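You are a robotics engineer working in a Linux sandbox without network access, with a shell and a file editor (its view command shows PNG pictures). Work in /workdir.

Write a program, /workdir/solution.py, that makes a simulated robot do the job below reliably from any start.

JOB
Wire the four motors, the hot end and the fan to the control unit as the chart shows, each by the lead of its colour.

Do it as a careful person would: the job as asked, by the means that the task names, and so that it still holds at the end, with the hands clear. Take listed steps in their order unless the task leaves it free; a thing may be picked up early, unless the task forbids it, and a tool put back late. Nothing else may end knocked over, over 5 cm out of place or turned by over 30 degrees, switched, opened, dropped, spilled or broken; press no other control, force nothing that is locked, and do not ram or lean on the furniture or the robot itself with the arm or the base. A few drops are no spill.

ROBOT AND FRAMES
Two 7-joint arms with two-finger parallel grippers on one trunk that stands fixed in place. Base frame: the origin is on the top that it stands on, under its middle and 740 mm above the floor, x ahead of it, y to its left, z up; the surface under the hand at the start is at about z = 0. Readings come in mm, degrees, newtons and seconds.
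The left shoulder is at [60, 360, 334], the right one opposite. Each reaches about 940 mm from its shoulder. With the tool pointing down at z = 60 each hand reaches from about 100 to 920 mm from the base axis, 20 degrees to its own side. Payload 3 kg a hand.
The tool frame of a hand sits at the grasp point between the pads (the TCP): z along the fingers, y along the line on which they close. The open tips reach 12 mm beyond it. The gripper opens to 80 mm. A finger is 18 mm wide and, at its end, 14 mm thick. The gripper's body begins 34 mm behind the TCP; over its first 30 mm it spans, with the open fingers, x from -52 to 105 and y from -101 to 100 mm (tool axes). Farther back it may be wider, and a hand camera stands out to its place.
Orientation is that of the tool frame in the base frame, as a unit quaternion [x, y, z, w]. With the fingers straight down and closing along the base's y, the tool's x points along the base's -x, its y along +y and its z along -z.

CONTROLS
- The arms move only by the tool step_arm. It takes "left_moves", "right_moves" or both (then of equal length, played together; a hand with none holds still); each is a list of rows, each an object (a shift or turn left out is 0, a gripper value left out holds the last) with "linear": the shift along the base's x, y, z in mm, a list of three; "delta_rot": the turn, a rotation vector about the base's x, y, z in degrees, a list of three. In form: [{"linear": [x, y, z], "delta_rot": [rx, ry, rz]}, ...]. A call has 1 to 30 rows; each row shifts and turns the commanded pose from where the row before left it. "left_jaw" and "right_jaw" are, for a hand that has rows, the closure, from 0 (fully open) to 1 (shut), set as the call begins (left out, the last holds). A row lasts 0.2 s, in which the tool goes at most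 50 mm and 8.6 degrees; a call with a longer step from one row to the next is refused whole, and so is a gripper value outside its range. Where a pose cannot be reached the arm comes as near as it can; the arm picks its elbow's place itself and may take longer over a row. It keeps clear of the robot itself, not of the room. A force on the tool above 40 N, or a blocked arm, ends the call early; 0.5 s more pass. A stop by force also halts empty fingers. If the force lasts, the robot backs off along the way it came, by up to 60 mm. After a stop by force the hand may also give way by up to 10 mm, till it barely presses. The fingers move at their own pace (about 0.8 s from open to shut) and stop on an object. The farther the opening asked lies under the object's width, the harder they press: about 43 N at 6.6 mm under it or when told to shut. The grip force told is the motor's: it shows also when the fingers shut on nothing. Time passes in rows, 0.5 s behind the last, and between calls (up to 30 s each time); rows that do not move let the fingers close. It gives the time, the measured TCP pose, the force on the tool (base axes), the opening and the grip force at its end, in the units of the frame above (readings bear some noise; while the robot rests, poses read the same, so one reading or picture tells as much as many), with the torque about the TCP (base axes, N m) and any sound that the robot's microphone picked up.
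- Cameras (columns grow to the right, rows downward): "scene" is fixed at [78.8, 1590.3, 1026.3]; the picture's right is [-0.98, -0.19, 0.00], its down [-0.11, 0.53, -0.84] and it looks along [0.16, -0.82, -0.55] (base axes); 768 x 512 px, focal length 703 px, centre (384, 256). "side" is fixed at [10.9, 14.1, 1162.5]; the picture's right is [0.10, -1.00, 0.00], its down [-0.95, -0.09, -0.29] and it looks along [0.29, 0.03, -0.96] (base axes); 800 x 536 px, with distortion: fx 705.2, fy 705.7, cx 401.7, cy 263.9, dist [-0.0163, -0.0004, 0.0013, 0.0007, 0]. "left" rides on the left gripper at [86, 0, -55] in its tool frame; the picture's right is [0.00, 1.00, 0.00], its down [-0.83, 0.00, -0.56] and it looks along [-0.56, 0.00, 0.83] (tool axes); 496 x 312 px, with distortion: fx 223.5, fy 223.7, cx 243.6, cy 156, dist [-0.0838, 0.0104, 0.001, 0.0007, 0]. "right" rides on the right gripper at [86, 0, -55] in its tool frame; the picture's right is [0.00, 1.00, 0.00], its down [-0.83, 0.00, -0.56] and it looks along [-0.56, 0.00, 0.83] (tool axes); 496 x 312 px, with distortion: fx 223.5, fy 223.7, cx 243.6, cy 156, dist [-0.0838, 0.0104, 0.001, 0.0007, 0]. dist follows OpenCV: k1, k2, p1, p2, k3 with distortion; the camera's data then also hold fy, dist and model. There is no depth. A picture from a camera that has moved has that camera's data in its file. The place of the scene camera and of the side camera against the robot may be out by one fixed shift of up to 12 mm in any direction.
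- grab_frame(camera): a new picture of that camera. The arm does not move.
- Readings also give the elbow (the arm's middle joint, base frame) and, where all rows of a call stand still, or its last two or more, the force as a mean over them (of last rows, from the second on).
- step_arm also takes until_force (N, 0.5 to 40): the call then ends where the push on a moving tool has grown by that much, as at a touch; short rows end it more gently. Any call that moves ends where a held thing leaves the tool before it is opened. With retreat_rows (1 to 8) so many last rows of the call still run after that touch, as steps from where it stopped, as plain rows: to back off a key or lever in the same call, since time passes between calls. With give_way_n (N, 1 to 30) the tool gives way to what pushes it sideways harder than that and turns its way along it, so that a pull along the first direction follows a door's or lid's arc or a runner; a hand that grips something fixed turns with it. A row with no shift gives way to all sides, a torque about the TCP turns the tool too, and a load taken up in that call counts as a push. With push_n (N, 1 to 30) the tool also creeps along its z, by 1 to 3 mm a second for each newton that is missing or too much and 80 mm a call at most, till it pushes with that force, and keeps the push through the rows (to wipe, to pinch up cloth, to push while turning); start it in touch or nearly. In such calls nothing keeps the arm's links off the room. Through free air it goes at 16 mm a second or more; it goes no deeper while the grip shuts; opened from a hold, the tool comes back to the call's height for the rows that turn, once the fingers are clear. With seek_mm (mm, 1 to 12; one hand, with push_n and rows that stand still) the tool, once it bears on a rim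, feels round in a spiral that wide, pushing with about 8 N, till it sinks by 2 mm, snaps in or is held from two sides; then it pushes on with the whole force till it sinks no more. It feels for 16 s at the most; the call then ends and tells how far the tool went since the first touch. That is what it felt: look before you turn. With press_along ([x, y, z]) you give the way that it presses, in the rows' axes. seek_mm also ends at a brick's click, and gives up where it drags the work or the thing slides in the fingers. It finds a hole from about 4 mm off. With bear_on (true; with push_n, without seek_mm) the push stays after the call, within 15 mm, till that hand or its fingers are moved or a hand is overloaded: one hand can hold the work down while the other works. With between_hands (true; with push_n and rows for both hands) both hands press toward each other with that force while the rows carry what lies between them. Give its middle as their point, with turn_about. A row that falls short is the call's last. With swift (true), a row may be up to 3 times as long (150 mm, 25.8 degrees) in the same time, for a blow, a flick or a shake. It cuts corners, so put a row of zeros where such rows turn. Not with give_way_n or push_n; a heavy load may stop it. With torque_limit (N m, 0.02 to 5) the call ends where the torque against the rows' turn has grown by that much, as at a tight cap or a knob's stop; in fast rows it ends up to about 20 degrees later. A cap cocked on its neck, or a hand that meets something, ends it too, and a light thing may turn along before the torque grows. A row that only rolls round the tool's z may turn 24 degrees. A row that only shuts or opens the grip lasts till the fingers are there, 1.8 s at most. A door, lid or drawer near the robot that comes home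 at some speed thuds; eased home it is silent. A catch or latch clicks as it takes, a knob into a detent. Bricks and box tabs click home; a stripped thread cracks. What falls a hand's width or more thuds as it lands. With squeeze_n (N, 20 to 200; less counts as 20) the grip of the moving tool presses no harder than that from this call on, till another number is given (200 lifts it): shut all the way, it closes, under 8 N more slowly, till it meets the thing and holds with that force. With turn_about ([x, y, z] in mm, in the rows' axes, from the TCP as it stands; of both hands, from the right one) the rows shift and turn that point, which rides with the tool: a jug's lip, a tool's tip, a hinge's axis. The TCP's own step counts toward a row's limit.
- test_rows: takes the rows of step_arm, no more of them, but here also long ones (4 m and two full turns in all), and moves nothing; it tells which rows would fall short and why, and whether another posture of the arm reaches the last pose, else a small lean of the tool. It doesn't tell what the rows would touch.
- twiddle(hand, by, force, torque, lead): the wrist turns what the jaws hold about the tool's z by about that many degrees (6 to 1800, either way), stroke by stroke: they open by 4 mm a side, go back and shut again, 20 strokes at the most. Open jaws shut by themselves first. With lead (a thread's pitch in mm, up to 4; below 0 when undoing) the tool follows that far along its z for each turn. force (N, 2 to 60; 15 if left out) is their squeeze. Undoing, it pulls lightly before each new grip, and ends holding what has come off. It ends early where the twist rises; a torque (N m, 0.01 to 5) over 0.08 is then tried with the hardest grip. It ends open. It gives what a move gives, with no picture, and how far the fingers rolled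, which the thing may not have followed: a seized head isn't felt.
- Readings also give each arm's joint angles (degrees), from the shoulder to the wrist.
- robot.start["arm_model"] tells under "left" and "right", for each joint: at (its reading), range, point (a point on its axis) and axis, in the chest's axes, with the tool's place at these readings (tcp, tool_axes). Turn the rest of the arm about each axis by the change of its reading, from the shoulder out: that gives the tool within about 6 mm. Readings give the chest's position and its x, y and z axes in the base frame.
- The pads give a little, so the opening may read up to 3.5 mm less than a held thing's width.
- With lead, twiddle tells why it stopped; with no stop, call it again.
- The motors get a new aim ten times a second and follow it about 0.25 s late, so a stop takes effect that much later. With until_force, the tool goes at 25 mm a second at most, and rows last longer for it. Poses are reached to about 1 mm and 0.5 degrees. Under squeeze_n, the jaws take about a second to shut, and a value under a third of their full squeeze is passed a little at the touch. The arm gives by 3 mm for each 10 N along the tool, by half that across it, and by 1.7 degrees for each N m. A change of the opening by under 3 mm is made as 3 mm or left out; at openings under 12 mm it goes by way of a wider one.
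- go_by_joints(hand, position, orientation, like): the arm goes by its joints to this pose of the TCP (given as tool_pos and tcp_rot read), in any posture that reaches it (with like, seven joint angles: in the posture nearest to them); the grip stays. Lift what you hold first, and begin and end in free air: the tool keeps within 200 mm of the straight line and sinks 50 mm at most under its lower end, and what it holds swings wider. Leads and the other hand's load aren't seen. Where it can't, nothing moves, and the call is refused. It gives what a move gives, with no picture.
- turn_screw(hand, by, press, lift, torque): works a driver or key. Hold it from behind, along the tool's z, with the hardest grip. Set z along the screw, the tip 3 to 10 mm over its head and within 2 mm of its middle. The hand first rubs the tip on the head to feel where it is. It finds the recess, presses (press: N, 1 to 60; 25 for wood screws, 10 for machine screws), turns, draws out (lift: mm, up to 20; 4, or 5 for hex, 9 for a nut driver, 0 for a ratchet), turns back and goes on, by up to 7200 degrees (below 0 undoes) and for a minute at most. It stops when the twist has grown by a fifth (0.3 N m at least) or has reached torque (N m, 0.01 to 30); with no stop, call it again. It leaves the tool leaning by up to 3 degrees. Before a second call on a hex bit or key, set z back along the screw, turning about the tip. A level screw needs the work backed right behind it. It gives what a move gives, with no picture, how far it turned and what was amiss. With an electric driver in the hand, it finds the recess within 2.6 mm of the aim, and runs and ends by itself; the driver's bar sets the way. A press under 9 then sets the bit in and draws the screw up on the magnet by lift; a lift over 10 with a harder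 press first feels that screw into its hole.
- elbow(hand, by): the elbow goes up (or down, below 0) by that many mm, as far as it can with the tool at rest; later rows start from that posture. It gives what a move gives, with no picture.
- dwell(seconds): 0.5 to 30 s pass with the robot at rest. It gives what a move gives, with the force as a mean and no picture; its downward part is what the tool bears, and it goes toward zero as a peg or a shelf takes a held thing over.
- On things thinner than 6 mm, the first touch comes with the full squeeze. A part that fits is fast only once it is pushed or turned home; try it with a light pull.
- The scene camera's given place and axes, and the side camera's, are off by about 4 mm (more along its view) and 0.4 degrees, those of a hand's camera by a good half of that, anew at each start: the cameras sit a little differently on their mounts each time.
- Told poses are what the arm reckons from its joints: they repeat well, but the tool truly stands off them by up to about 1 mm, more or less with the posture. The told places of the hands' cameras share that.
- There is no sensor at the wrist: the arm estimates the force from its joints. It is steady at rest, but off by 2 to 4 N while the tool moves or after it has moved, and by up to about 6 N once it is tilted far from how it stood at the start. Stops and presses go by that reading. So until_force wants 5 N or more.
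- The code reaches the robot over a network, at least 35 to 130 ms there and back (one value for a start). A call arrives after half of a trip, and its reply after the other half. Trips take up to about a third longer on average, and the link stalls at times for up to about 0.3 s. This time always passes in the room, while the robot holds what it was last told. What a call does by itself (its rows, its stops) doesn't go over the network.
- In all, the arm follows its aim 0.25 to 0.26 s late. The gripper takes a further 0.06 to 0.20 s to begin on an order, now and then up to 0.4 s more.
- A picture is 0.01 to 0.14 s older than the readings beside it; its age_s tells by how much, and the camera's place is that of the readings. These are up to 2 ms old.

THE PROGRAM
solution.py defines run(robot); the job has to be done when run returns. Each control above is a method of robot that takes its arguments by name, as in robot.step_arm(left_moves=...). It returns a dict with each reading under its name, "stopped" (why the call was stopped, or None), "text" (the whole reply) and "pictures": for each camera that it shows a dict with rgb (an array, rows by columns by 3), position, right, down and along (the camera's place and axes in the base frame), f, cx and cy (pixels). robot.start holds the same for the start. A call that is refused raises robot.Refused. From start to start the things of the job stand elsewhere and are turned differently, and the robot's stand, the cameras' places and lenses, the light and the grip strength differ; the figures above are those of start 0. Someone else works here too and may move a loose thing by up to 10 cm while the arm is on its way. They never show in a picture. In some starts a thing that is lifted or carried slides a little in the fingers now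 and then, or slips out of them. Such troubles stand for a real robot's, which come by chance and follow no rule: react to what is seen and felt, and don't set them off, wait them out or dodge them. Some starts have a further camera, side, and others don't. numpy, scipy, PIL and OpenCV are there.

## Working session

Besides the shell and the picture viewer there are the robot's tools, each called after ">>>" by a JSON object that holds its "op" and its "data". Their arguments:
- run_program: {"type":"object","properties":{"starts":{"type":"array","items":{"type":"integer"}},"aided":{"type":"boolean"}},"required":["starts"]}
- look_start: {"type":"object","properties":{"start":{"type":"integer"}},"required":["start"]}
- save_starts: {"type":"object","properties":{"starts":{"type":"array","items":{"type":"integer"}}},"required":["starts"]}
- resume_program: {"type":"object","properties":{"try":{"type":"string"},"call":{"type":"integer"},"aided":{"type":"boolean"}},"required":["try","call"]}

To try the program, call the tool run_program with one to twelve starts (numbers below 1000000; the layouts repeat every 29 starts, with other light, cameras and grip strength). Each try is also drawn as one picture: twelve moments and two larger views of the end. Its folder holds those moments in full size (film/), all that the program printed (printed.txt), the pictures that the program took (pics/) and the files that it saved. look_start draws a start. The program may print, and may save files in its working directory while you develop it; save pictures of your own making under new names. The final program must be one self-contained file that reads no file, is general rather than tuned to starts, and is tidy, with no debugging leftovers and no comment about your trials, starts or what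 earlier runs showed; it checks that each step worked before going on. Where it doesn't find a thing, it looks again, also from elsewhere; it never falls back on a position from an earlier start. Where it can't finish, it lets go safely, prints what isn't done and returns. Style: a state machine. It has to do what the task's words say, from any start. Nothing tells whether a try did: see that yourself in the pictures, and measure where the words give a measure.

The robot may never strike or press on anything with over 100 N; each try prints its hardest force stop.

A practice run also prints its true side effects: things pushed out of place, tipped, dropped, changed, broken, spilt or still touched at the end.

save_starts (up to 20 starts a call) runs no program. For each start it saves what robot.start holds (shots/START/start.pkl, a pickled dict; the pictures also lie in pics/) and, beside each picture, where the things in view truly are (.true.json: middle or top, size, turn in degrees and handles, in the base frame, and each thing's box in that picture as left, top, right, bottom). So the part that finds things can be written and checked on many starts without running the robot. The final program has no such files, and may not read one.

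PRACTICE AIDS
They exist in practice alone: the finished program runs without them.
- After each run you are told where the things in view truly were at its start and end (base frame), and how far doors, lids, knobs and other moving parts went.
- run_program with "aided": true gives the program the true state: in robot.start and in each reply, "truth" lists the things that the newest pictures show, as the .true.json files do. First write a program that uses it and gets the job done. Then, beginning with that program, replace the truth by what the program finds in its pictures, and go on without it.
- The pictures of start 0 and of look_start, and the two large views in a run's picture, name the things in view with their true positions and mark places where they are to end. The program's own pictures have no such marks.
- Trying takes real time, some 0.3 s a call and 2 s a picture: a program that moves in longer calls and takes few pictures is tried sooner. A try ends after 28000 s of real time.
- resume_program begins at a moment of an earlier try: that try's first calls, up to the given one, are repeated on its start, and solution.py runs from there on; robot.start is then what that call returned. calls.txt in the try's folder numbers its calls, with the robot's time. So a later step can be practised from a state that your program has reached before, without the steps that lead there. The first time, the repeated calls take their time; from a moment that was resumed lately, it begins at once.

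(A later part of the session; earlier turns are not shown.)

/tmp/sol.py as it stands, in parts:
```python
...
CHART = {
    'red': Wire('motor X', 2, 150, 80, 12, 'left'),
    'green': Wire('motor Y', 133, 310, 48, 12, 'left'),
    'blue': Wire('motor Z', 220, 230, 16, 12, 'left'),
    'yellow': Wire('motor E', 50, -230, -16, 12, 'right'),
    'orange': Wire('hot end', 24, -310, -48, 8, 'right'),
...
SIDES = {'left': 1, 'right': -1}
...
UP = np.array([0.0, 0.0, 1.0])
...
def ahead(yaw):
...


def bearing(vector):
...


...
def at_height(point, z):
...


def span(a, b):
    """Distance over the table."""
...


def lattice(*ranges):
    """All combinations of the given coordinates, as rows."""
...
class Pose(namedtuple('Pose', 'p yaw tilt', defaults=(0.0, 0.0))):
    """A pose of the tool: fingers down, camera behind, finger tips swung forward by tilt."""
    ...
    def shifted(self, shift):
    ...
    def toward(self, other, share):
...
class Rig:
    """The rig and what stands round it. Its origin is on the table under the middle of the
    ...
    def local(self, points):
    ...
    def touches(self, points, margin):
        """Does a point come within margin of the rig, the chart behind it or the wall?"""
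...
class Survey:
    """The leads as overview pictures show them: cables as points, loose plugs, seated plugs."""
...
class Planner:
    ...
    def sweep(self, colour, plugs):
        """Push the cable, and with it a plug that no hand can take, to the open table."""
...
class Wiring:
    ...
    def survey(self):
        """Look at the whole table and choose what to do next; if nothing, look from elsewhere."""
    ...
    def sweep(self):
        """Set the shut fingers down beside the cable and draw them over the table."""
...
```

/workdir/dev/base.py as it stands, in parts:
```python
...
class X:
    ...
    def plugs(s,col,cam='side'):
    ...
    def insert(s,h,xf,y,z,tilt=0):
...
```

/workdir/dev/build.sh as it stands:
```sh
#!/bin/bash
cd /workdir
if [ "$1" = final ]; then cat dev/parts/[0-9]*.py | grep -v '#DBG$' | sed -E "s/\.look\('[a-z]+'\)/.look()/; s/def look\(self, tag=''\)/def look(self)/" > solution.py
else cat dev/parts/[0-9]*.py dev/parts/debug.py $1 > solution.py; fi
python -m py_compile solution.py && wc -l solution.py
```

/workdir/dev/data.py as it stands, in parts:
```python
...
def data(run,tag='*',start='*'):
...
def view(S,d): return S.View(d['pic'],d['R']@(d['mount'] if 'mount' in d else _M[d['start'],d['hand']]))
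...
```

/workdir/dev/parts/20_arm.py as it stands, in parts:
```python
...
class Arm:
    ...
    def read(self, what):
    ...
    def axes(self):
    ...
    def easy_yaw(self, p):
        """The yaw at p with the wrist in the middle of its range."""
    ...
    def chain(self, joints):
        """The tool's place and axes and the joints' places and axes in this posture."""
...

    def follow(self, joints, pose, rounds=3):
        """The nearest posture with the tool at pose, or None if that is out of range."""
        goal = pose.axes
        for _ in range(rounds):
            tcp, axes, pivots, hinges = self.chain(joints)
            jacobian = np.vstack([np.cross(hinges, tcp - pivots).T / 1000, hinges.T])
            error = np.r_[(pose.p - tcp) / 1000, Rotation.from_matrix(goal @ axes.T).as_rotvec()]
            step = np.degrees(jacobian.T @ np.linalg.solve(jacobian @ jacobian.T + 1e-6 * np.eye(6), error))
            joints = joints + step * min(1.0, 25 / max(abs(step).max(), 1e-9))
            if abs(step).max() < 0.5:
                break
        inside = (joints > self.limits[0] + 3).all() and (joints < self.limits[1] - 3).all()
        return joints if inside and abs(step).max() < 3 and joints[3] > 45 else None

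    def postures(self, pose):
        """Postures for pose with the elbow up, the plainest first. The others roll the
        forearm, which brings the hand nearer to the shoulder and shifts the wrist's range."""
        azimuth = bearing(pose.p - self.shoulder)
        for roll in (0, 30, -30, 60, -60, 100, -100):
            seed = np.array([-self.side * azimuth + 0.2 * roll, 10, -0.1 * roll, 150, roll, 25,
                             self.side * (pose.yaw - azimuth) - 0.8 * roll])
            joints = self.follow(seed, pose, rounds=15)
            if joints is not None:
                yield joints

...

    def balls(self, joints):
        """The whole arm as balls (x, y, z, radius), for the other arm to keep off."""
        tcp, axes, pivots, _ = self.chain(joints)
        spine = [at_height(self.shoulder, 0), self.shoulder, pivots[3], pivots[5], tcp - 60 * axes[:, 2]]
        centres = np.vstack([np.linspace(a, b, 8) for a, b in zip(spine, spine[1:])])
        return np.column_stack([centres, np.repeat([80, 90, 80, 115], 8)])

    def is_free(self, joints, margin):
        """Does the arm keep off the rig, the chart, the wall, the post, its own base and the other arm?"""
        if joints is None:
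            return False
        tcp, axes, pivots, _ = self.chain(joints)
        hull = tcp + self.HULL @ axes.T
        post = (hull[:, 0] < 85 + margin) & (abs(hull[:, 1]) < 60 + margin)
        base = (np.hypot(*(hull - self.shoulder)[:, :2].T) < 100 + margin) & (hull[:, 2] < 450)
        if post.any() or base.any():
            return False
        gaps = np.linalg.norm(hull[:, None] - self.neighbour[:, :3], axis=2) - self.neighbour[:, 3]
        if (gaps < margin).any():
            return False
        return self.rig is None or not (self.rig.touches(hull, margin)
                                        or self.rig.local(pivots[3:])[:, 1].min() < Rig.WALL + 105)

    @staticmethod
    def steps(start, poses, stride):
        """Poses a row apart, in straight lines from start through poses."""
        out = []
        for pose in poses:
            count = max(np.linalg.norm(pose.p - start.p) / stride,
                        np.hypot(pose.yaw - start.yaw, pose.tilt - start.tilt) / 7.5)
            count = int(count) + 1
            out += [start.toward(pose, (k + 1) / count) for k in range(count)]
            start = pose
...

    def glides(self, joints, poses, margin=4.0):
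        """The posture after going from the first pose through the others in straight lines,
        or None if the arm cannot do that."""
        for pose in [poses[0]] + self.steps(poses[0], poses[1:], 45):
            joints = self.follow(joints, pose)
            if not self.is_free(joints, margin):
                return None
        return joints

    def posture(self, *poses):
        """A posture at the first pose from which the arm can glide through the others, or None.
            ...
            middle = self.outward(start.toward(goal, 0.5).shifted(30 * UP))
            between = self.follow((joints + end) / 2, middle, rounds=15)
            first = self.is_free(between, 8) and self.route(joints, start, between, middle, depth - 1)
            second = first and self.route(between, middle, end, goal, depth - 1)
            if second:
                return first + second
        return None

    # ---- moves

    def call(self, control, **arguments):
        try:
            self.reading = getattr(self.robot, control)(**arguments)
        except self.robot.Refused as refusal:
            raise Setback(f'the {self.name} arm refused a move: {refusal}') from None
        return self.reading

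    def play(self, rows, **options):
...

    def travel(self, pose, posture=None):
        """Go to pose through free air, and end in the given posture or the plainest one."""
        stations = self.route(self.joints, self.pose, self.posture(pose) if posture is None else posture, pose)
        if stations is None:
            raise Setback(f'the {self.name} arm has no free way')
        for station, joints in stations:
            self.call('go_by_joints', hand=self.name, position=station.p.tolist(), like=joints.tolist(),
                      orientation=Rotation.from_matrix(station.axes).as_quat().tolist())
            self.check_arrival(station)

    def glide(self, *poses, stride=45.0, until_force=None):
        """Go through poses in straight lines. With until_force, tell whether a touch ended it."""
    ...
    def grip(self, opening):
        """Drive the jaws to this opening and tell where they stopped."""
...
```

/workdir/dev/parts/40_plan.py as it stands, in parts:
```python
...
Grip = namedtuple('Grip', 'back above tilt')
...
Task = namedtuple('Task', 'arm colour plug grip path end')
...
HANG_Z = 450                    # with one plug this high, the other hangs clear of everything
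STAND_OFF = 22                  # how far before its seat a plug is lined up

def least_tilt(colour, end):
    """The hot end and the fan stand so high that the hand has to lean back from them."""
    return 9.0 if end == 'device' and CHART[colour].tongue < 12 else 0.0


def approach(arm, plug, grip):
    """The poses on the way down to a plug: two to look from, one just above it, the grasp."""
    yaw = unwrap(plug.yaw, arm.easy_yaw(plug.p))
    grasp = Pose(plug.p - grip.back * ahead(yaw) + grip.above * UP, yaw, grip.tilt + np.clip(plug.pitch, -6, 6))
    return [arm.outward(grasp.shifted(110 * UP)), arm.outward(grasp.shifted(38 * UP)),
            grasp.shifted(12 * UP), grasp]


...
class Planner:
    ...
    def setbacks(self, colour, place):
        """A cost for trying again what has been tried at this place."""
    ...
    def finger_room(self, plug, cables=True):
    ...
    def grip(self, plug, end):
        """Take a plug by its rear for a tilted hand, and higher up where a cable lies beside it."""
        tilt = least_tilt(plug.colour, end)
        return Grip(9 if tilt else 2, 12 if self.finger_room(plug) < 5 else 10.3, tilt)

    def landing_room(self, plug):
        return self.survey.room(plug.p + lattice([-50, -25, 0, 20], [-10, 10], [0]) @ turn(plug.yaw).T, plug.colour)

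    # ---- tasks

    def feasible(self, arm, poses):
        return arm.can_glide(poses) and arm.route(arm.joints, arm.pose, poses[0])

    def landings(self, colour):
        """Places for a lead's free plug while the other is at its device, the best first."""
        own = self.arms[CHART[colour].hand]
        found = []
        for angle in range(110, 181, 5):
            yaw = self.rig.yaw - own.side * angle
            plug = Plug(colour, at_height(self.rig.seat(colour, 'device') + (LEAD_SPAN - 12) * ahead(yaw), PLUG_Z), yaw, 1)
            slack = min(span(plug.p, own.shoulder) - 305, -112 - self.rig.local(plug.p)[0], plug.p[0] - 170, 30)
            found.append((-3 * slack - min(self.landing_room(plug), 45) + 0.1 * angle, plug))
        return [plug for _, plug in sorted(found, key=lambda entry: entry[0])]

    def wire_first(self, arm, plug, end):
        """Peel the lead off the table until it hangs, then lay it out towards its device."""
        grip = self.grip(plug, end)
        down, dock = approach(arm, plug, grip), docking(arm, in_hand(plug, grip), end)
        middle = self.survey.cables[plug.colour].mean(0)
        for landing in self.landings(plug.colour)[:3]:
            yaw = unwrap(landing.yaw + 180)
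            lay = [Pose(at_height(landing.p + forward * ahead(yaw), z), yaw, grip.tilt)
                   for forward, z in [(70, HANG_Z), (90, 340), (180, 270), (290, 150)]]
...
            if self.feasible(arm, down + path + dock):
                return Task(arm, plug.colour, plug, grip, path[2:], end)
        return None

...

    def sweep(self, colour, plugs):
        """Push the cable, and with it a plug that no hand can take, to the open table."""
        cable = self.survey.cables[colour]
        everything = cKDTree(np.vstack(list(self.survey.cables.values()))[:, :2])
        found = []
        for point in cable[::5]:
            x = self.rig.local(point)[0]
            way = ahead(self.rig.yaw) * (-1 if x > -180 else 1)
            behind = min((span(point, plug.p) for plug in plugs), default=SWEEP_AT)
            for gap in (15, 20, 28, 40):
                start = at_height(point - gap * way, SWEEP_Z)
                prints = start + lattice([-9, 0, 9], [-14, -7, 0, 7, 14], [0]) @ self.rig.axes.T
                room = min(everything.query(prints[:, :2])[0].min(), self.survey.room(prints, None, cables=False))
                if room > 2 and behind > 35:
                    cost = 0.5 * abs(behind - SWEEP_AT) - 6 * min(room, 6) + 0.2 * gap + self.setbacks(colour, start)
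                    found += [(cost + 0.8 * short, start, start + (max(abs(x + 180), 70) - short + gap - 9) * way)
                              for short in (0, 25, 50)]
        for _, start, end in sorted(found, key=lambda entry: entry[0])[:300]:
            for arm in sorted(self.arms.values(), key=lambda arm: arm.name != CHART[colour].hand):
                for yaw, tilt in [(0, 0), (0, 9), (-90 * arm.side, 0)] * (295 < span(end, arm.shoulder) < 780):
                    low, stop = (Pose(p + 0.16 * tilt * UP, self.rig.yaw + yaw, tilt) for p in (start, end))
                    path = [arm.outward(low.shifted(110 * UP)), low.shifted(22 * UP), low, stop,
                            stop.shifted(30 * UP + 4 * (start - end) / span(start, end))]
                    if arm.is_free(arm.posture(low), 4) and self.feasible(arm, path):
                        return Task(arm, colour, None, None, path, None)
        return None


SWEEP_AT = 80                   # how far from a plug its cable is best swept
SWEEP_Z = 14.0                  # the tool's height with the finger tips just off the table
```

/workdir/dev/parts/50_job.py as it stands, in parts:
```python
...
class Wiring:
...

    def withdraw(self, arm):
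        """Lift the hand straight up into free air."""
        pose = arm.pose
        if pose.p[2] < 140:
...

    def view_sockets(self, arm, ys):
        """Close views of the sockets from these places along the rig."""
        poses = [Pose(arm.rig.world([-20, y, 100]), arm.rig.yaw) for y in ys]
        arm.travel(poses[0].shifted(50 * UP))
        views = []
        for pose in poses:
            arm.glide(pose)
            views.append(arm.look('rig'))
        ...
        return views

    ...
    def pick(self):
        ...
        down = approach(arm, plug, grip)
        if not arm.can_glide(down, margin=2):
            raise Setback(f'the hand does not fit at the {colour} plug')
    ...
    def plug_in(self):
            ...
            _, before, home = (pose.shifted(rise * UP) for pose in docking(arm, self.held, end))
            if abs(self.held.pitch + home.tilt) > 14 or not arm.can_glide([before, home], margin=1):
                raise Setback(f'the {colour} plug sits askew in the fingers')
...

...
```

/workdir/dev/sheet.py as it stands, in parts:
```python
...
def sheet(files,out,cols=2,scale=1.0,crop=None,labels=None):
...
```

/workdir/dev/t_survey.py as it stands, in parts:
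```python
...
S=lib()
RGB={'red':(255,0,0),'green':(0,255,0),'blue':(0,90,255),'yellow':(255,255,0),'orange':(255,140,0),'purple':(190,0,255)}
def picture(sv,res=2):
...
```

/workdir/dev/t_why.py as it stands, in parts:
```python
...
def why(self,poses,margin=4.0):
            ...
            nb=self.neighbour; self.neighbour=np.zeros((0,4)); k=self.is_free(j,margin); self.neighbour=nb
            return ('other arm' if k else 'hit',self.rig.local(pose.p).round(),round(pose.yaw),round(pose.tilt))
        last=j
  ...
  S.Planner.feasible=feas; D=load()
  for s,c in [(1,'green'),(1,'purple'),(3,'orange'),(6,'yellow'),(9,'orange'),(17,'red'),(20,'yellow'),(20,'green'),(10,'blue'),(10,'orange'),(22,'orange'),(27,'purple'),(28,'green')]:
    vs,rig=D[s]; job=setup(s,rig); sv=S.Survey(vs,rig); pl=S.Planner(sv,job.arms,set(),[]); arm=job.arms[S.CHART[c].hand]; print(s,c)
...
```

```bash
cd /workdir; python - <<'E'
p='dev/parts/20_arm.py'; s=open(p).read()
i=s.index('    def postures(self'); j=s.index('    def balls(')
s=s[:i]+'''    def posture(self, pose):
        """A posture for pose with the elbow up, or None."""
        azimuth = bearing(pose.p - self.shoulder)
        seed = np.array([-self.side * azimuth, 0, 0, 140, 0, 40, self.side * (pose.yaw - azimuth)])
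        return self.follow(seed, pose, rounds=15)

    def outward(self, pose, most=np.inf):
        """The pose, moved away from the shoulder to where the arm is not folded up tight."""
        lack = np.clip(345 + 3 * max(pose.tilt, 0) - span(pose.p, self.shoulder), 0, most)
        return pose.shifted(lack * ahead(bearing(pose.p - self.shoulder)))

    def eased(self, pose):
        """The nearest pose that leaves the elbow and the wrist some play."""
        middle = self.easy_yaw(pose.p)
        return self.outward(pose._replace(yaw=np.clip(pose.yaw, middle - 140, middle + 140)))

'''+s[j:]
i=s.index('    def glides(self'); j=s.index('    # ---- moves')
s=s[:i]+'''    def can_glide(self, poses, margin=4.0, joints=None):
        """Can the tool start at the first pose and go through the others in straight lines?"""
        joints = self.posture(poses[0]) if joints is None else joints
        for pose in [poses[0]] + self.steps(poses[0], poses[1:], 45):
            if joints is not None:
                joints = self.follow(joints, pose)
            if not self.is_free(joints, margin):
                return False
        return True

    def route(self, joints, start, goal, depth=2):
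        """Stations (pose, posture) between which the arm can go by its joints, or None."""
        end = self.posture(goal)
        if not self.is_free(end, 2):
            return None
        if all(self.is_free(joints + share * (end - joints), 8) for share in np.linspace(0.1, 0.9, 9)):
            return [(goal, end)]
        if depth:
            middle = self.outward(start.toward(goal, 0.5).shifted(30 * UP))
            first = self.route(joints, start, middle, depth - 1)
            second = first and self.route(first[-1][1], middle, goal, depth - 1)
            if second:
                return first + second
        return None

'''+s[j:]
s=s.replace('''    def travel(self, pose, posture=None):
        """Go to pose through free air, and end in the given posture or the plainest one."""
        stations = self.route(self.joints, self.pose, self.posture(pose) if posture is None else posture, pose)''','''    def travel(self, pose):
        """Go to pose through free air, and end in a fresh posture."""
        stations = self.route(self.joints, self.pose, pose)''')
open(p,'w').write(s)

p='dev/parts/40_plan.py'; s=open(p).read()
s=s.replace("[arm.outward(grasp.shifted(110 * UP)), arm.outward(grasp.shifted(38 * UP)),","[arm.outward(grasp.shifted(110 * UP), 45), arm.outward(grasp.shifted(38 * UP), 18),")
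s=s.replace('''            top = arm.outward(down[0]._replace(p=at_height([max(middle[0], 240), middle[1]], HANG_Z)))
            path = [down[2], down[0], top] + [arm.outward(pose) for pose in lay]
            if self.feasible(arm, down + path + dock):
                return Task(arm, plug.colour, plug, grip, path[2:], end)
''','''            top = Pose(at_height([max(middle[0], 320), middle[1]], HANG_Z), down[0].yaw + 0.3 * (yaw - down[0].yaw), grip.tilt)
            path = [arm.eased(pose) for pose in [top] + lay]
            if self.feasible(arm, down + down[2::-2] + path + dock):
                return Task(arm, plug.colour, plug, grip, path, end)
''')
i=s.index("            for gap in (15, 20, 28, 40)"); j=s.index("SWEEP_AT = 80")
s=s[:i]+'''            for gap in (13, 16, 20, 28, 40):
                start = at_height(point - gap * way, SWEEP_Z)
                prints = start + lattice([-8, 0, 9], [-14, -7, 0, 7, 14], [0]) @ self.rig.axes.T
                room = min(everything.query(prints[:, :2])[0].min(), self.survey.room(prints, None, cables=False))
                if room > 1 and behind > 35:
                    cost = 0.3 * abs(behind - SWEEP_AT) - 6 * min(room, 6) + 0.2 * gap + self.setbacks(colour, start)
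                    found += [(cost + 0.8 * short + 30 * (arm.name != CHART[colour].hand), arm, start,
                               point + (max(abs(x + 180), 70) - short - 9) * way)
                              for short in (0, 25, 50) for arm in self.arms.values()]
        for _, arm, start, end in sorted(found, key=lambda entry: entry[0]):
            if 295 < span(end, arm.shoulder) and span(start, arm.shoulder) < 790:
                for yaw, tilt in [(0, 0), (0, 13), (-90 * arm.side, 0)]:
                    low = Pose(start + 0.14 * tilt * UP, self.rig.yaw + yaw, tilt)
                    stop = Pose(at_height(end, SWEEP_Z), low.yaw)
                    path = [arm.outward(low.shifted(110 * UP), 45), low.shifted(22 * UP), low, stop,
                            arm.outward(stop.shifted(30 * UP + 4 * ahead(bearing(start - end))), 15)]
                    if not self.rig.touches(low.p + arm.HULL @ low.axes.T, 4) and self.feasible(arm, path):
                        return Task(arm, colour, None, None, path, None)
        return None


'''+s[j:]
open(p,'w').write(s)
E
python dev/t_plan.py | sed 's/array//g; s/np.float64//g'
```

```text
== 1 -160
   blue ('sweep', True, -491) 0.2 (([-28.  , 210.  ,  15.82]), (-171.0), 13, 0)
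   purple ('shift', True, 231) 0.4 False
== 3 -60
   yellow ('sweep', False, 385) 1.5 (([-310.,  -32.,   14.]), (-189.0), 0, 0)
   purple ('sweep', True, -490) 0.2 (([-26.  , -18.  ,  15.82]), (-171.0), 13, 0)
== 4 40
   red ('sweep', False, 381) 0.3 (([-302.,  124.,   14.]), (-189.0), 0, 0)
   orange ('sweep', False, 427) 0.7 (([-294., -128.,   14.]), (-189.0), 0, 0)
== 6 40
   blue ('sweep', True, -492) 0.2 (([-24.  ,  14.  ,  15.82]), (-171.0), 13, 0)
   orange ('shift', True, 235) 0.2 False
== 9 90
   yellow ('wire_first', False, 127) 0.1 False
   orange ('shift', True, 160) 0.2 False
   purple ('sweep', True, 358) 0.4 (([-100., -114.,   14.]), (-177.0), 0, 0)
== 10 40
   green ('sweep', False, 400) 0.3 (([-218.,  260.,   14.]), (-137.0), 0, 0)
   blue ('sweep', True, -450) 0.2 (([-62., 136.,  14.]), (-171.0), 0, 0)
   orange ('sweep', True, 346) 0.5 (([ -26.  , -212.  ,   15.82]), (-171.0), 13, 0)
   purple ('sweep', True, -480) 0.2 (([ -28.  , -102.  ,   15.82]), (-171.0), 13, 0)
== 17 -60
   yellow ('sweep', False, 387) 1.0 (([-336.,  -68.,   14.]), (-189.0), 0, 0)
== 20 40
   green ('sweep', True, 374) 0.4 (([-52.  ,  88.  ,  15.82]), (-171.0), 13, 0)
   yellow ('shift', True, 198) 0.3 False
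   orange ('shift', True, 185) 0.2 False
   purple ('shift', True, 155) 0.3 False
== 22 40
   yellow ('sweep', False, 385) 1.1 (([-286., -266.,   14.]), (-189.0), 0, 0)
   orange ('sweep', True, 346) 0.5 (([ -60., -216.,   14.]), (-171.0), 0, 0)
   purple ('shift', True, 159) 0.2 False
== 23 -60
   red ('wire_first', False, 95) 0.1 False
   blue None 0.5 None
== 27 90
   red ('shift', False, 267) 0.2 False
   blue ('sweep', True, -494) 0.2 (([-24.  ,  86.  ,  15.82]), (-171.0), 13, 0)
   yellow ('wire_first', False, 126) 0.1 False
   orange ('shift', True, 191) 0.3 False
   purple ('shift', True, 162) 0.2 False
== 28 -160
   red ('wire_first', False, 125) 0.0 False
   green ('sweep', True, -457) 0.2 (([-36.  , 226.  ,  15.82]), (-171.0), 13, 0)
   orange ('shift', True, 183) 0.2 False
   purple ('shift', True, 239) 0.3 False
```

```bash
cd /workdir; python - <<'E'
s=open('dev/t_why.py').read()
i=s.index("for s,c in"); j=s.index("\n",i)
s=s[:i]+"for s,c in [(1,'purple'),(9,'orange'),(20,'yellow'),(20,'orange'),(20,'purple'),(22,'purple'),(27,'purple'),(27,'orange'),(28,'orange'),(28,'purple'),(27,'red'),(23,'blue')]:"+s[j:]
s=s.replace("return ('other arm' if k else 'hit',self.rig.local(pose.p).round(),round(pose.yaw),round(pose.tilt))","return ('other arm' if k else 'hit',self.rig.local(pose.p).round(),round(pose.yaw),round(pose.tilt),self.rig.local(self.chain(j)[2][3]).round(),j.round())")
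s+='''
  print(sv.rig.local(sv.cables['blue'])[::25,:2].round().tolist()); pl.sweep('blue',sv.plugs['blue'])
'''
open('dev/t_why.py','w').write(s)
E
python dev/t_why.py | sed 's/array//g; s/np.float64//g' | head -50
```

```text
1 purple
      ('ik', ([ 301., -563.,   54.]), -100, 9, 315, ([-54.,  -1.,   8., 168., -43.,  10.,  97.]))
      ('ik', ([ 422., -310.,   75.]), 0, 9, 365, ([-47.,   0.,  52., 167., -13.,   4.,  18.]))
9 orange
      ('start', Pose(p=([ 422.02, -275.28,  125.8 ]), yaw=(-90.0), tilt=(9.0)))
   grasp ('hit', ([-54., -11.,  30.]), 90, 0, ([-254., -261.,  554.]), ([ 51.,  33.,  -0., 123.,  -0.,  24., -39.]))
20 yellow
   grasp ('start', Pose(p=([ 281.41, -423.31,  127.5 ]), yaw=(-90.0), tilt=(0.0)))
      ('hit', ([-148., -195.,  342.]), 72, 0, ([-495., -517.,  625.]), ([ 47., -41.,  -8., 154.,  -6.,  67., -28.]))
20 orange
   grasp ('start', Pose(p=([ 322.3 , -411.63,  125.8 ]), yaw=(-90.0), tilt=(0.0)))
      ('hit', ([ -94., -197.,  378.]), 56, 9, ([-487., -516.,  628.]), ([ 47., -40., -13., 150.,  -6.,  61., -18.]))
20 purple
   grasp ('hit', ([-20., -68.,  54.]), 90, 0, ([-249., -267.,  589.]), ([ 41.,  24.,  -0., 135.,   0.,  21., -49.]))
      ('ik', ([ 434., -386.,   54.]), -90, 9, 375, ([ -7.,   4.,   2., 159., -30.,  18., 113.]))
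22 purple
      ('ik', ([ 431., -384.,   54.]), -90, 9, 372, ([ -7.,   4.,   2., 160., -30.,  18., 114.]))
   grasp ('hit', ([-62., -68.,  28.]), 90, 0, ([-254., -253.,  584.]), ([ 44.,  25.,   0., 140.,   0.,  15., -46.]))
27 purple
      ('ik', ([ 432., -363.,   54.]), -80, 9, 372, ([ -5.,   4.,   3., 160., -32.,  17., 109.]))
   grasp ('hit', ([ -89., -101.,   28.]), 100, 0, ([-265., -296.,  586.]), ([ 48.,  25.,  -0., 141.,   0.,  14., -52.]))
27 orange
   grasp ('start', Pose(p=([ 339.44, -309.94,  125.8 ]), yaw=(-80.0), tilt=(0.0)))
      ('hit', ([-187., -126.,  270.]), 88, 9, ([-423., -520.,  652.]), ([ 64., -27., -10., 158.,   0.,  41., -33.]))
28 orange
      ('ik', ([ 301., -560.,   28.]), -90, 9, 313, ([-52.,  10.,   1., 161., -74.,   6., 113.]))
   grasp ('start', Pose(p=([ 317.37, -176.59,  125.8 ]), yaw=(100.0), tilt=(0.0)))
28 purple
      ('ik', ([ 421., -310.,   75.]), 0, 9, 365, ([-44.,  -0.,  49., 167., -12.,   4.,  17.]))
   grasp ('start', Pose(p=([ 253.17, -560.68,  125.8 ]), yaw=(-110.0), tilt=(0.0)))
27 red
   grasp ('start', Pose(p=([244.34, 138.2 , 125.8 ]), yaw=(-100.0), tilt=(0.0)))
   grasp ('start', Pose(p=([279.27, 564.45, 125.8 ]), yaw=(90.0), tilt=(0.0)))
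23 blue
   grasp ('hit', ([-39.,  56.,  28.]), -100, 0, ([-244.,  262.,  571.]), ([ 45.,  29.,  -0., 132.,  -0.,  19., -55.]))
   grasp ('hit', ([ 10., 415.,  16.]), 80, 0, ([-206.,  418.,  594.]), ([  1.,  23.,  -0., 151.,  -0.,   7.,  81.]))
[[-46.0, 58.0], [-38.0, 70.0], [-36.0, 90.0], [-34.0, 184.0], [-32.0, 88.0], [-32.0, 202.0], [-30.0, 164.0], [-28.0, 54.0], [-28.0, 164.0], [-26.0, 106.0], [-26.0, 156.0], [-24.0, 124.0], [-24.0, 216.0], [-22.0, 214.0], [-16.0, 222.0], [-8.0, 236.0], [-6.0, 304.0], [2.0, 382.0], [6.0, 388.0], [8.0, 404.0], [12.0, 400.0]]
```

```bash
cd /workdir; python - <<'E'
p='dev/parts/20_arm.py'; s=open(p).read()
i=s.index("        for _ in range(rounds):"); j=s.index("    def posture(self")
s=s[:i]+'''        for _ in range(rounds):
            tcp, axes, pivots, hinges = self.chain(joints)
            error = np.r_[(pose.p - tcp) / 500, Rotation.from_matrix(goal @ axes.T).as_rotvec()]
            if abs(error).max() < 0.002:
                break
            jacobian = np.vstack([np.cross(hinges, tcp - pivots).T / 500, hinges.T])
            step = np.degrees(jacobian.T @ np.linalg.solve(jacobian @ jacobian.T + 5e-4 * np.eye(6), error))
            joints = joints + step * min(1.0, 25 / abs(step).max())
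        inside = (joints > self.limits[0] + 3).all() and (joints < self.limits[1] - 3).all()
        return joints if inside and abs(error).max() < 0.02 and joints[3] > 45 else None

'''+s[j:]
s=s.replace("def follow(self, joints, pose, rounds=3)","def follow(self, joints, pose, rounds=5)").replace("Rig.WALL + 105","Rig.WALL + 98")
s=s.replace('''    def outward(self, pose, most=np.inf):''','''    def outward(self, pose, most=np.inf, radius=345):''').replace("np.clip(345 + 3","np.clip(radius + 3")
s=s.replace('''    def eased(self, pose):''','''    def eased(self, pose, radius=345):''').replace("middle - 140, middle + 140)))","middle - 140, middle + 140)), radius=radius)")
open(p,'w').write(s)
p='dev/parts/40_plan.py'; s=open(p).read()
s=s.replace("path = [arm.eased(pose) for pose in [top] + lay]","path = [arm.eased(top, radius=430)] + [arm.eased(pose) for pose in lay]")
s=s.replace("lattice([-8, 0, 9], [-14","lattice([-5, 2, 9], [-14").replace("if room > 1 and behind > 35:","if room > 1.5:").replace("+ 0.2 * gap +","+ 0.2 * gap + 40 * (behind < 35) +")
s=s.replace("for gap in (13, 16, 20, 28, 40)","for gap in (11, 14, 18, 24, 40)").replace("6 * min(room, 6)","6 * min(room, 9)")
open(p,'w').write(s)
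p='dev/parts/50_job.py'; s=open(p).read()
s=s.replace("arm.can_glide(down, margin=2)","arm.can_glide(down, margin=2, joints=arm.joints)").replace("arm.can_glide([before, home], margin=1)","arm.can_glide([before, home], margin=1, joints=arm.joints)")
open(p,'w').write(s)
E
python dev/t_plan.py | sed 's/array//g; s/np.float64//g' | grep -v sweep | tr '\n' ' '; dev/build.sh
```

```text
== 1 -160 == 3 -60 == 4 40 == 6 40 == 9 90    yellow ('wire_first', False, 127) 0.1 False    orange ('shift', True, 160) 0.2 False == 10 40 == 17 -60 == 20 40    purple ('shift', True, 155) 0.3 False == 22 40    purple ('shift', True, 159) 0.2 False == 23 -60    red ('wire_first', False, 95) 0.1 False == 27 90    red ('shift', False, 267) 0.2 False    purple ('shift', True, 162) 0.3 False == 28 -160    red ('wire_first', False, 125) 0.1 False    orange ('shift', True, 183) 0.2 False 1152 solution.py
```

>>> {"op": "run_program", "data": {"starts": [1], "aided": true}}

```text
start 1: the program ran to its end; ended at 133 s after 91 calls; force stops 0; side effects: none; picture: runs/014_start1/film.png
truly, at the start (base frame, mm): red lead middle [173.0, 25.0, 3.0]; red plug middle [231.0, -149.0, 6.0], turned -161.0 degrees; red plug middle [115.0, 198.0, 6.0], turned 19.0 degrees; green lead middle [427.0, 88.0, 3.0]; green plug middle [447.0, -94.0, 6.0], turned -174.0 degrees; green plug middle [408.0, 270.0, 6.0], turned 6.0 degrees; blue lead middle [418.0, -30.0, 3.0]; blue plug middle [438.0, -212.0, 6.0], turned -174.0 degrees; blue plug middle [398.0, 152.0, 6.0], turned 6.0 degrees; yellow lead middle [339.0, -309.0, 3.0]; yellow plug middle [401.0, -481.0, 6.0], turned -160.0 degrees; yellow plug middle [276.0, -137.0, 6.0], turned 20.0 degrees; orange lead middle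 [391.0, -433.0, 4.0]; orange plug middle [407.0, -614.0, 6.0], turned -179.0 degrees; orange plug middle [401.0, -248.0, 6.0], turned 1.0 degrees; purple lead middle [315.0, -380.0, 4.0]
truly, at the end (base frame, mm): red lead middle [173.0, 25.0, 3.0]; red plug middle [231.0, -149.0, 6.0], turned -161.0 degrees; red plug middle [115.0, 198.0, 6.0], turned 19.0 degrees; green lead middle [324.0, 87.0, 3.0]; green plug middle [373.0, -66.0, 6.0], turned -135.0 degrees; green plug middle [392.0, 244.0, 6.0], turned -39.0 degrees; blue lead middle [325.0, -34.0, 3.0]; blue plug middle [425.0, -184.0, 6.0], turned -142.0 degrees; blue plug middle [293.0, 136.0, 6.0], turned -12.0 degrees; yellow lead middle [262.0, -300.0, 3.0]; yellow plug middle [368.0, -436.0, 6.0], turned -130.0 degrees; yellow plug middle [260.0, -135.0, 6.0], turned -25.0 degrees; orange lead middle [310.0, -396.0, 12.0]; orange plug middle [454.0, -470.0, 36.0], turned -91.0 degrees; orange plug middle [245.0, -236.0, 6.0], turned 7.0 degrees; purple lead middle [246.0, -382.0, 3.0]
.,    0.])), (0.84, array([ 463., -162.,    0.])), (0.79, array([ 465., -162.,    0.]))]
  rig left 0.58 [ 463.9 -159.8    0. ] -0.07 [-3.2 -0.2  1.6]
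  rig right 0.69 [ 464.4 -160.5    0. ] -0.03 [-2.2  1.9  3.3]
survey t 32.3 real 21 d 8 seated 0
  plan sweep left blue None -490 None None
  sweep Pose(p=array([434.5,  47.5,  15.8]), yaw=-0.033433466582867444, tilt=13) Pose(p=array([293.5,  47.6,  14. ]), yaw=-0.033433466582867444, tilt=0.0)
    swept [293.7  46.8  13.7] -0.1 0.2 F [0.8, 0.1, 0.9] w 0.0  
survey t 50.8 real 44 d 10 seated 0
  plan wire_first right orange device 15 (array([ 404., -615.]), -90.0) Grip(back=9, above=10.3, tilt=9.0)
  plug [ 406.6 -613.9    6.2] [-89.1  -1.2   0.1   0.7   0.7]
    grasp [ 406.7 -604.4   17.3] -88.8 7.8 F [-1.4, -0.5, 1.2] w 15.0  
  held [  7.8  -0.3 -12.5] [-0.1 -0.3 -0.2] [ 0.  -8.5  0.6] 15.0 [-0.5, 0.0, -1.4]
  held [  7.6  -0.3 -12.6] [-0.1 -0.  -0.1] [-0.5 -8.3  0.7] 15.0 [-1.6, 0.6, 0.4]
    touch [-6.  -0.5 -0.8] [ 436.7 -470.7   47.5] 0.0 8.9 F [-2.2, -0.4, -0.2] w 15.0 stopped in row 11 (right hand): the force on the t 
    seek [2.9 0.2 0.1] [8.6, 0.6, 0.7] [ 445.6 -470.    48.4] -0.1 5.5 F [-2.3, -0.6, -0.2] w 15.0 stopped in row 3 (right hand): it sank and bears a snap
    open [ 445.6 -470.    48.3] -0.1 5.5 F [-1.7, -0.9, 0.5] w 19.9  
survey t 91.6 real 92 d 16 seated 1
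  plan sweep left orange None -1500 None None
  sweep Pose(p=array([ 372.3, -274.5,   14. ]), yaw=-0.033433466582867444, tilt=0) Pose(p=array([ 293.3, -274.4,   14. ]), yaw=-0.033433466582867444, tilt=0.0)
    swept [ 292.7 -274.6   13.9] 0.1 0.2 F [0.7, 1.4, 2.3] w 0.0  
survey t 110.3 real 111 d 18 seated 1
  plan sweep left orange None -670 None None
  sweep Pose(p=array([ 314.3, -276.4,   14. ]), yaw=-0.033433466582867444, tilt=0) Pose(p=array([ 239.3, -276.4,   14. ]), yaw=-0.033433466582867444, tilt=0.0)
    swept [ 245.  -276.4   13.9] 0.1 0.1 F [3.0, -0.9, 2.6] w 0.0  
Setback: the left arm did not arrive: out of reach
recover t 127.1 real 128 d 20 seated 1
Setback: the left arm did not arrive: out of reach
finish t 129.0 real 131 d 20 seated 1
Setback: the left arm did not arrive: out of reach
Not done: red lead at the motor X, red lead at the control unit, green lead at the motor Y, green lead at the control unit, blue lead at the motor Z, blue lead at the control unit, yellow lead at the motor E, yellow lead at the control unit, orange lead at the control unit, purple lead at the fan, purple lead at the control unit
```

```bash
cd /workdir; cat > dev/svs.py <<'E'
# survey pictures of a run as top views:  svs.py run start [indices] 
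import sys,time; sys.path.insert(0,'dev')
from t_survey import *
def surveys(run,start):
    D=list(data(run,'survey',start)); out=[]
    for a,b in zip(D[::2],D[1::2]): out.append(([view(S,a),view(S,b)],S.Rig(*b['rig']),a['file'][-15:-11]))
    return out
if __name__=='__main__':
    L=surveys(sys.argv[1],sys.argv[2]); idx=eval(sys.argv[3]) if len(sys.argv)>3 else range(len(L)); res=float(sys.argv[4]) if len(sys.argv)>4 else 2.0
    ims=[];lab=[]
    for i in idx:
        vs,rig,n=L[i]; sv=S.Survey(vs,rig); im,px=picture(sv,res)
        for c in S.COLOURS:
            for p in sv.plugs[c]: cv2.line(im,px(p.p),px(p.p+40*S.ahead(p.yaw)),RGB[c],1)
        ims.append(Image.fromarray(im).crop((int(100/res),int(50/res),int(1140/res),int(470/res)))); lab.append(f'{i} {n}')
    sheet(ims,'view/a.png',cols=2 if res<2 else 3,labels=lab)
E
python dev/svs.py 014 1 "[0,1,2,3]" 1.6
```

```text
(no output)
```

View /workdir/view/a.png

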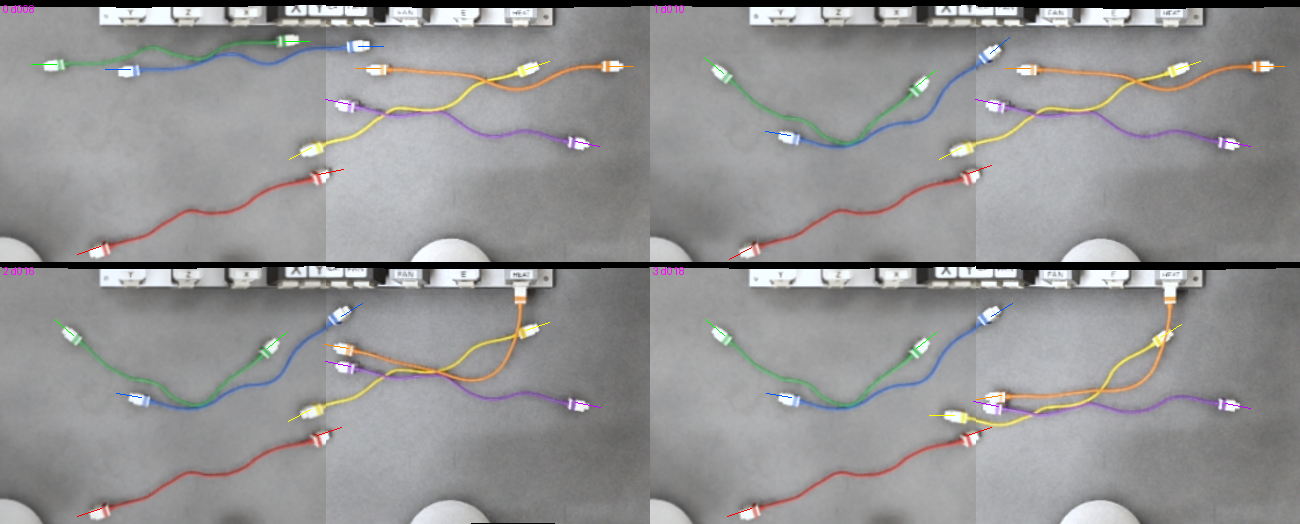

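```bash
cd /workdir; python - <<'E'
p='dev/parts/20_arm.py'; s=open(p).read()
s=s.replace("np.repeat([80, 90, 80, 115], 8)","np.repeat([112, 112, 85, 120], 8)")
s=s.replace('''    def eased(self, pose, radius=345):
        """The nearest pose that leaves the elbow and the wrist some play."""
        middle = self.easy_yaw(pose.p)
        return self.outward(pose._replace(yaw=np.clip(pose.yaw, middle - 140, middle + 140)), radius=radius)
''','''    def eased(self, pose):
        """The pose, turned as far as it takes to leave the wrist some play."""
        middle = self.easy_yaw(pose.p)
        return pose._replace(yaw=np.clip(pose.yaw, middle - 140, middle + 140))
''')
open(p,'w').write(s)
p='dev/parts/40_plan.py'; s=open(p).read()
s=s.replace("return 9.0 if end","return 12.0 if end")
s=s.replace('''        tilt = least_tilt(plug.colour, end)
        return Grip(9 if tilt else 2, 12 if self.finger_room(plug) < 5 else 10.3, tilt)''','''        above = 12 if self.finger_room(plug) < 5 else 10.3
        return Grip(9, above, 9) if least_tilt(plug.colour, end) else Grip(2, above, 0)''')
s=s.replace("forward * ahead(yaw), z), yaw, grip.tilt)","forward * ahead(yaw), z), yaw)").replace("0.3 * (yaw - down[0].yaw), grip.tilt)","0.3 * (yaw - down[0].yaw))")
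s=s.replace("path = [arm.eased(top, radius=430)] + [arm.eased(pose) for pose in lay]","path = [arm.eased(pose) for pose in [arm.outward(top, radius=430)] + lay]")
s=s.replace('''    # ---- tasks
''','''    def slack(self, colour, place):
        """How far a plug there would be inside the area where its own hand can take it, up to 30."""
        return min(span(place, self.arms[CHART[colour].hand].shoulder) - 300,
                   -110 - self.rig.local(place)[0], place[0] - 190, 30)

    # ---- tasks
''')
s=s.replace('''        own = self.arms[CHART[colour].hand]
        found = []
        for angle in range(110, 181, 5):
            yaw = self.rig.yaw - own.side * angle
''','''        found = []
        for angle in range(110, 181, 3):
            yaw = self.rig.yaw - SIDES[CHART[colour].hand] * angle
''')
s=s.replace('''            slack = min(span(plug.p, own.shoulder) - 305, -112 - self.rig.local(plug.p)[0], plug.p[0] - 170, 30)
            found.append((-3 * slack - min''','''            found.append((-3 * self.slack(colour, plug.p) - min''')
i=s.index("    def sweep(self")
s=s[:i]+'''    def strokes(self, colour, plugs):
        """Strokes (cost, from, to) across a cable that would draw a plug to the open table."""
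        everything = cKDTree(np.vstack(list(self.survey.cables.values()))[:, :2])
        prints = lattice([-5, 2, 9], [-14, -7, 0, 7, 14], [0]) @ self.rig.axes.T
        for point in self.survey.cables[colour][::5]:
            plug = min((plug.p for plug in plugs), key=lambda p: span(p, point), default=point)
            behind = span(point, plug)
            for sense, gap in lattice([-1, 1], [11, 14, 18, 24, 40]):
                way = sense * ahead(self.rig.yaw)
                start = at_height(point - gap * way, SWEEP_Z)
                room = everything.query((start + prints)[:, :2])[0].min()
                if room < 1.5 or self.survey.room(start + prints, None, cables=False) < 4:
                    continue
                cost = 0.3 * abs(behind - 80) + 40 * (behind < 35) - 6 * min(room, 9) + 0.2 * gap + self.setbacks(colour, start)
                for length in (35, 55, 80, 110, 140):
                    drawn = plug + np.clip(1.05 - behind / 400, 0.3, 1) * length * way
                    yield cost - 1.5 * self.slack(colour, drawn) + 0.1 * length, start, start + (gap + length - 10) * way

    def sweep(self, colour, plugs):
        """Push the cable, and with it a plug that no hand can take, with shut fingers."""
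        strokes = [(cost + 30 * (arm.name != CHART[colour].hand), arm, start, end)
                   for cost, start, end in self.strokes(colour, plugs) for arm in self.arms.values()
                   if all(295 < span(p, arm.shoulder) < 790 for p in (start, end))]
        for _, arm, start, end in sorted(strokes, key=lambda stroke: stroke[0])[:1500]:
            for yaw, tilt in [(0, 0), (0, 13), (-90 * arm.side, 0)]:
                low = Pose(start + 0.14 * tilt * UP, self.rig.yaw + yaw, tilt)
                stop = Pose(end, low.yaw)
                path = [arm.outward(low.shifted(110 * UP), 45), low.shifted(22 * UP), low, stop,
                        arm.outward(stop.shifted(30 * UP + 4 * ahead(bearing(start - end))), 15)]
                if arm.fits(low, 4) and arm.fits(stop, 4) and self.feasible(arm, path):
                    return Task(arm, colour, None, None, path, None)
        return None
'''
s=s.replace("STAND_OFF = 22 ","SWEEP_Z = 14.0                  # the tool's height with the finger tips just off the table\nSTAND_OFF = 22 ")
open(p,'w').write(s)
p='dev/parts/20_arm.py'; s=open(p).read()
i=s.index("    def is_free("); j=s.index("    @staticmethod\n    def steps")
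s=s[:i]+'''    def fits(self, pose, margin):
        """Does the hand keep off the rig, the chart, the wall, the post and both arms?"""
        return self.is_clear(pose.p + self.HULL @ pose.axes.T, margin)

    def is_clear(self, hull, margin):
        post = (hull[:, 0] < 85 + margin) & (abs(hull[:, 1]) < 60 + margin)
        base = (np.hypot(*(hull - self.shoulder)[:, :2].T) < 112 + margin) & (hull[:, 2] < 450)
        neighbour = np.linalg.norm(hull[:, None] - self.neighbour[:, :3], axis=2) < self.neighbour[:, 3] + margin
        return not (post.any() or base.any() or neighbour.any() or (self.rig and self.rig.touches(hull, margin)))

    def is_free(self, joints, margin):
        """Does the hand fit in this posture, with the elbow and the wrist off the wall?"""
        if joints is None:
            return False
        tcp, axes, pivots, _ = self.chain(joints)
        return (self.is_clear(tcp + self.HULL @ axes.T, margin)
                and not (self.rig and self.rig.local(pivots[3:])[:, 1].min() < Rig.WALL + 98))

'''+s[j:]
open(p,'w').write(s)
p='dev/parts/50_job.py'; s=open(p).read()
i=s.index("    def withdraw("); j=s.index("    def view_sockets")
s=s[:i]+'''    def withdraw(self, arm):
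        """Lift the hand into free air: straight up or, if it is hemmed in, towards the middle."""
        pose = arm.pose
        if pose.p[2] < 140:
            try:
                arm.glide(pose.shifted(25 * UP), arm.outward(pose._replace(p=at_height(pose.p, 160))))
            except Setback:
                arm.glide(arm.outward(arm.pose.toward(pose._replace(p=np.array([350, 0, 250])), 0.5)))

'''+s[j:]
open(p,'w').write(s)
E
python dev/t_plan.py | sed 's/array//g; s/np.float64//g' | tr -s ' ' | tr '\n' ' '; dev/build.sh; cut -c1-110 runs/014_start1/calls.txt | sed -n 30,66p
```

```text
== 1 -160  blue ('sweep', True, -491) 0.3 (([-28. , 206. , 15.82]), (-152.0), 13, 0) == 3 -60  yellow ('sweep', False, 385) 0.5 (([-314., -38., 14.]), (-204.0), 0, 0)  purple ('sweep', True, -490) 0.3 (([-28. , -18. , 15.82]), (-176.0), 13, 0) == 4 40  red ('sweep', False, 381) 0.3 (([-306., 124., 14.]), (-182.0), 0, 0)  orange ('sweep', False, 427) 0.3 (([-306., -128., 14.]), (-221.0), 0, 0) == 6 40  blue ('sweep', True, -492) 0.3 (([-24. , 22. , 15.82]), (-138.0), 13, 0) == 9 90  yellow ('wire_first', False, 127) 0.1 False  orange ('shift', True, 160) 0.2 False  purple ('sweep', True, 358) 0.4 (([ -98., -114., 14.]), (-161.0), 0, 0) == 10 40  green ('sweep', False, 400) 0.2 (([-298., 76., 14.]), (-188.0), 0, 0)  blue ('sweep', True, -450) 0.2 (([-66., 150., 14.]), (-154.0), 0, 0)  orange ('sweep', True, 346) 0.5 (([ -30. , -202. , 15.82]), (-184.0), 13, 0)  purple ('sweep', True, -480) 0.2 (([ -32. , -102. , 15.82]), (-156.0), 13, 0) == 17 -60  yellow ('sweep', False, 387) 0.3 (([-346., -66., 14.]), (-206.0), 0, -90) == 20 40  green ('sweep', True, 374) 0.4 (([-52. , 88. , 15.82]), (-166.0), 13, 0)  purple ('shift', True, 155) 0.2 False == 22 40  yellow ('sweep', False, 385) 0.6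 (([-292., -138., 14.]), (-198.0), 0, 0)  orange ('sweep', True, 346) 0.5 (([ -62., -216., 14.]), (-146.0), 0, 0)  purple ('shift', True, 159) 0.2 False == 23 -60  red ('wire_first', False, 95) 0.1 False  blue ('sweep', True, -446) 0.4 (([-18. , 90. , 15.82]), (-136.0), 13, 0) == 27 90  red ('shift', False, 267) 0.2 False  blue ('sweep', True, -494) 0.4 (([-28. , 86. , 15.82]), (-122.0), 13, 0)  purple ('shift', True, 162) 0.2 False == 28 -160  red ('wire_first', False, 125) 0.1 False  green ('sweep', True, -457) 0.2 (([-34. , 228. , 15.82]), (-188.0), 13, 0)  orange ('shift', True, 183) 0.2 False 1161 solution.py
30 32.5 s grab_frame
31 35.2 s go_by_joints
32 36.7 s step_arm
33 39.3 s go_by_joints
34 40.3 s step_arm
35 42.4 s step_arm
36 48.6 s step_arm
37 49.4 s step_arm
38 50.8 s step_arm
39 53.0 s go_by_joints
40 54.5 s go_by_joints
41 54.6 s grab_frame
42 54.7 s grab_frame
43 57.3 s go_by_joints
44 58.4 s step_arm
45 61.1 s go_by_joints
46 61.2 s grab_frame
47 62.4 s step_arm
48 62.5 s grab_frame
49 63.4 s step_arm
50 64.9 s step_arm
51 66.0 s step_arm
52 67.4 s step_arm
53 67.4 s grab_frame
54 71.3 s step_arm
55 73.3 s dwell
56 79.3 s step_arm
57 79.3 s grab_frame
58 80.3 s step_arm
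59 83.2 s step_arm
60 89.3 s step_arm
61 90.4 s step_arm
62 91.6 s step_arm
63 93.2 s go_by_joints
64 95.7 s go_by_joints
65 95.7 s grab_frame
66 95.8 s grab_frame
```

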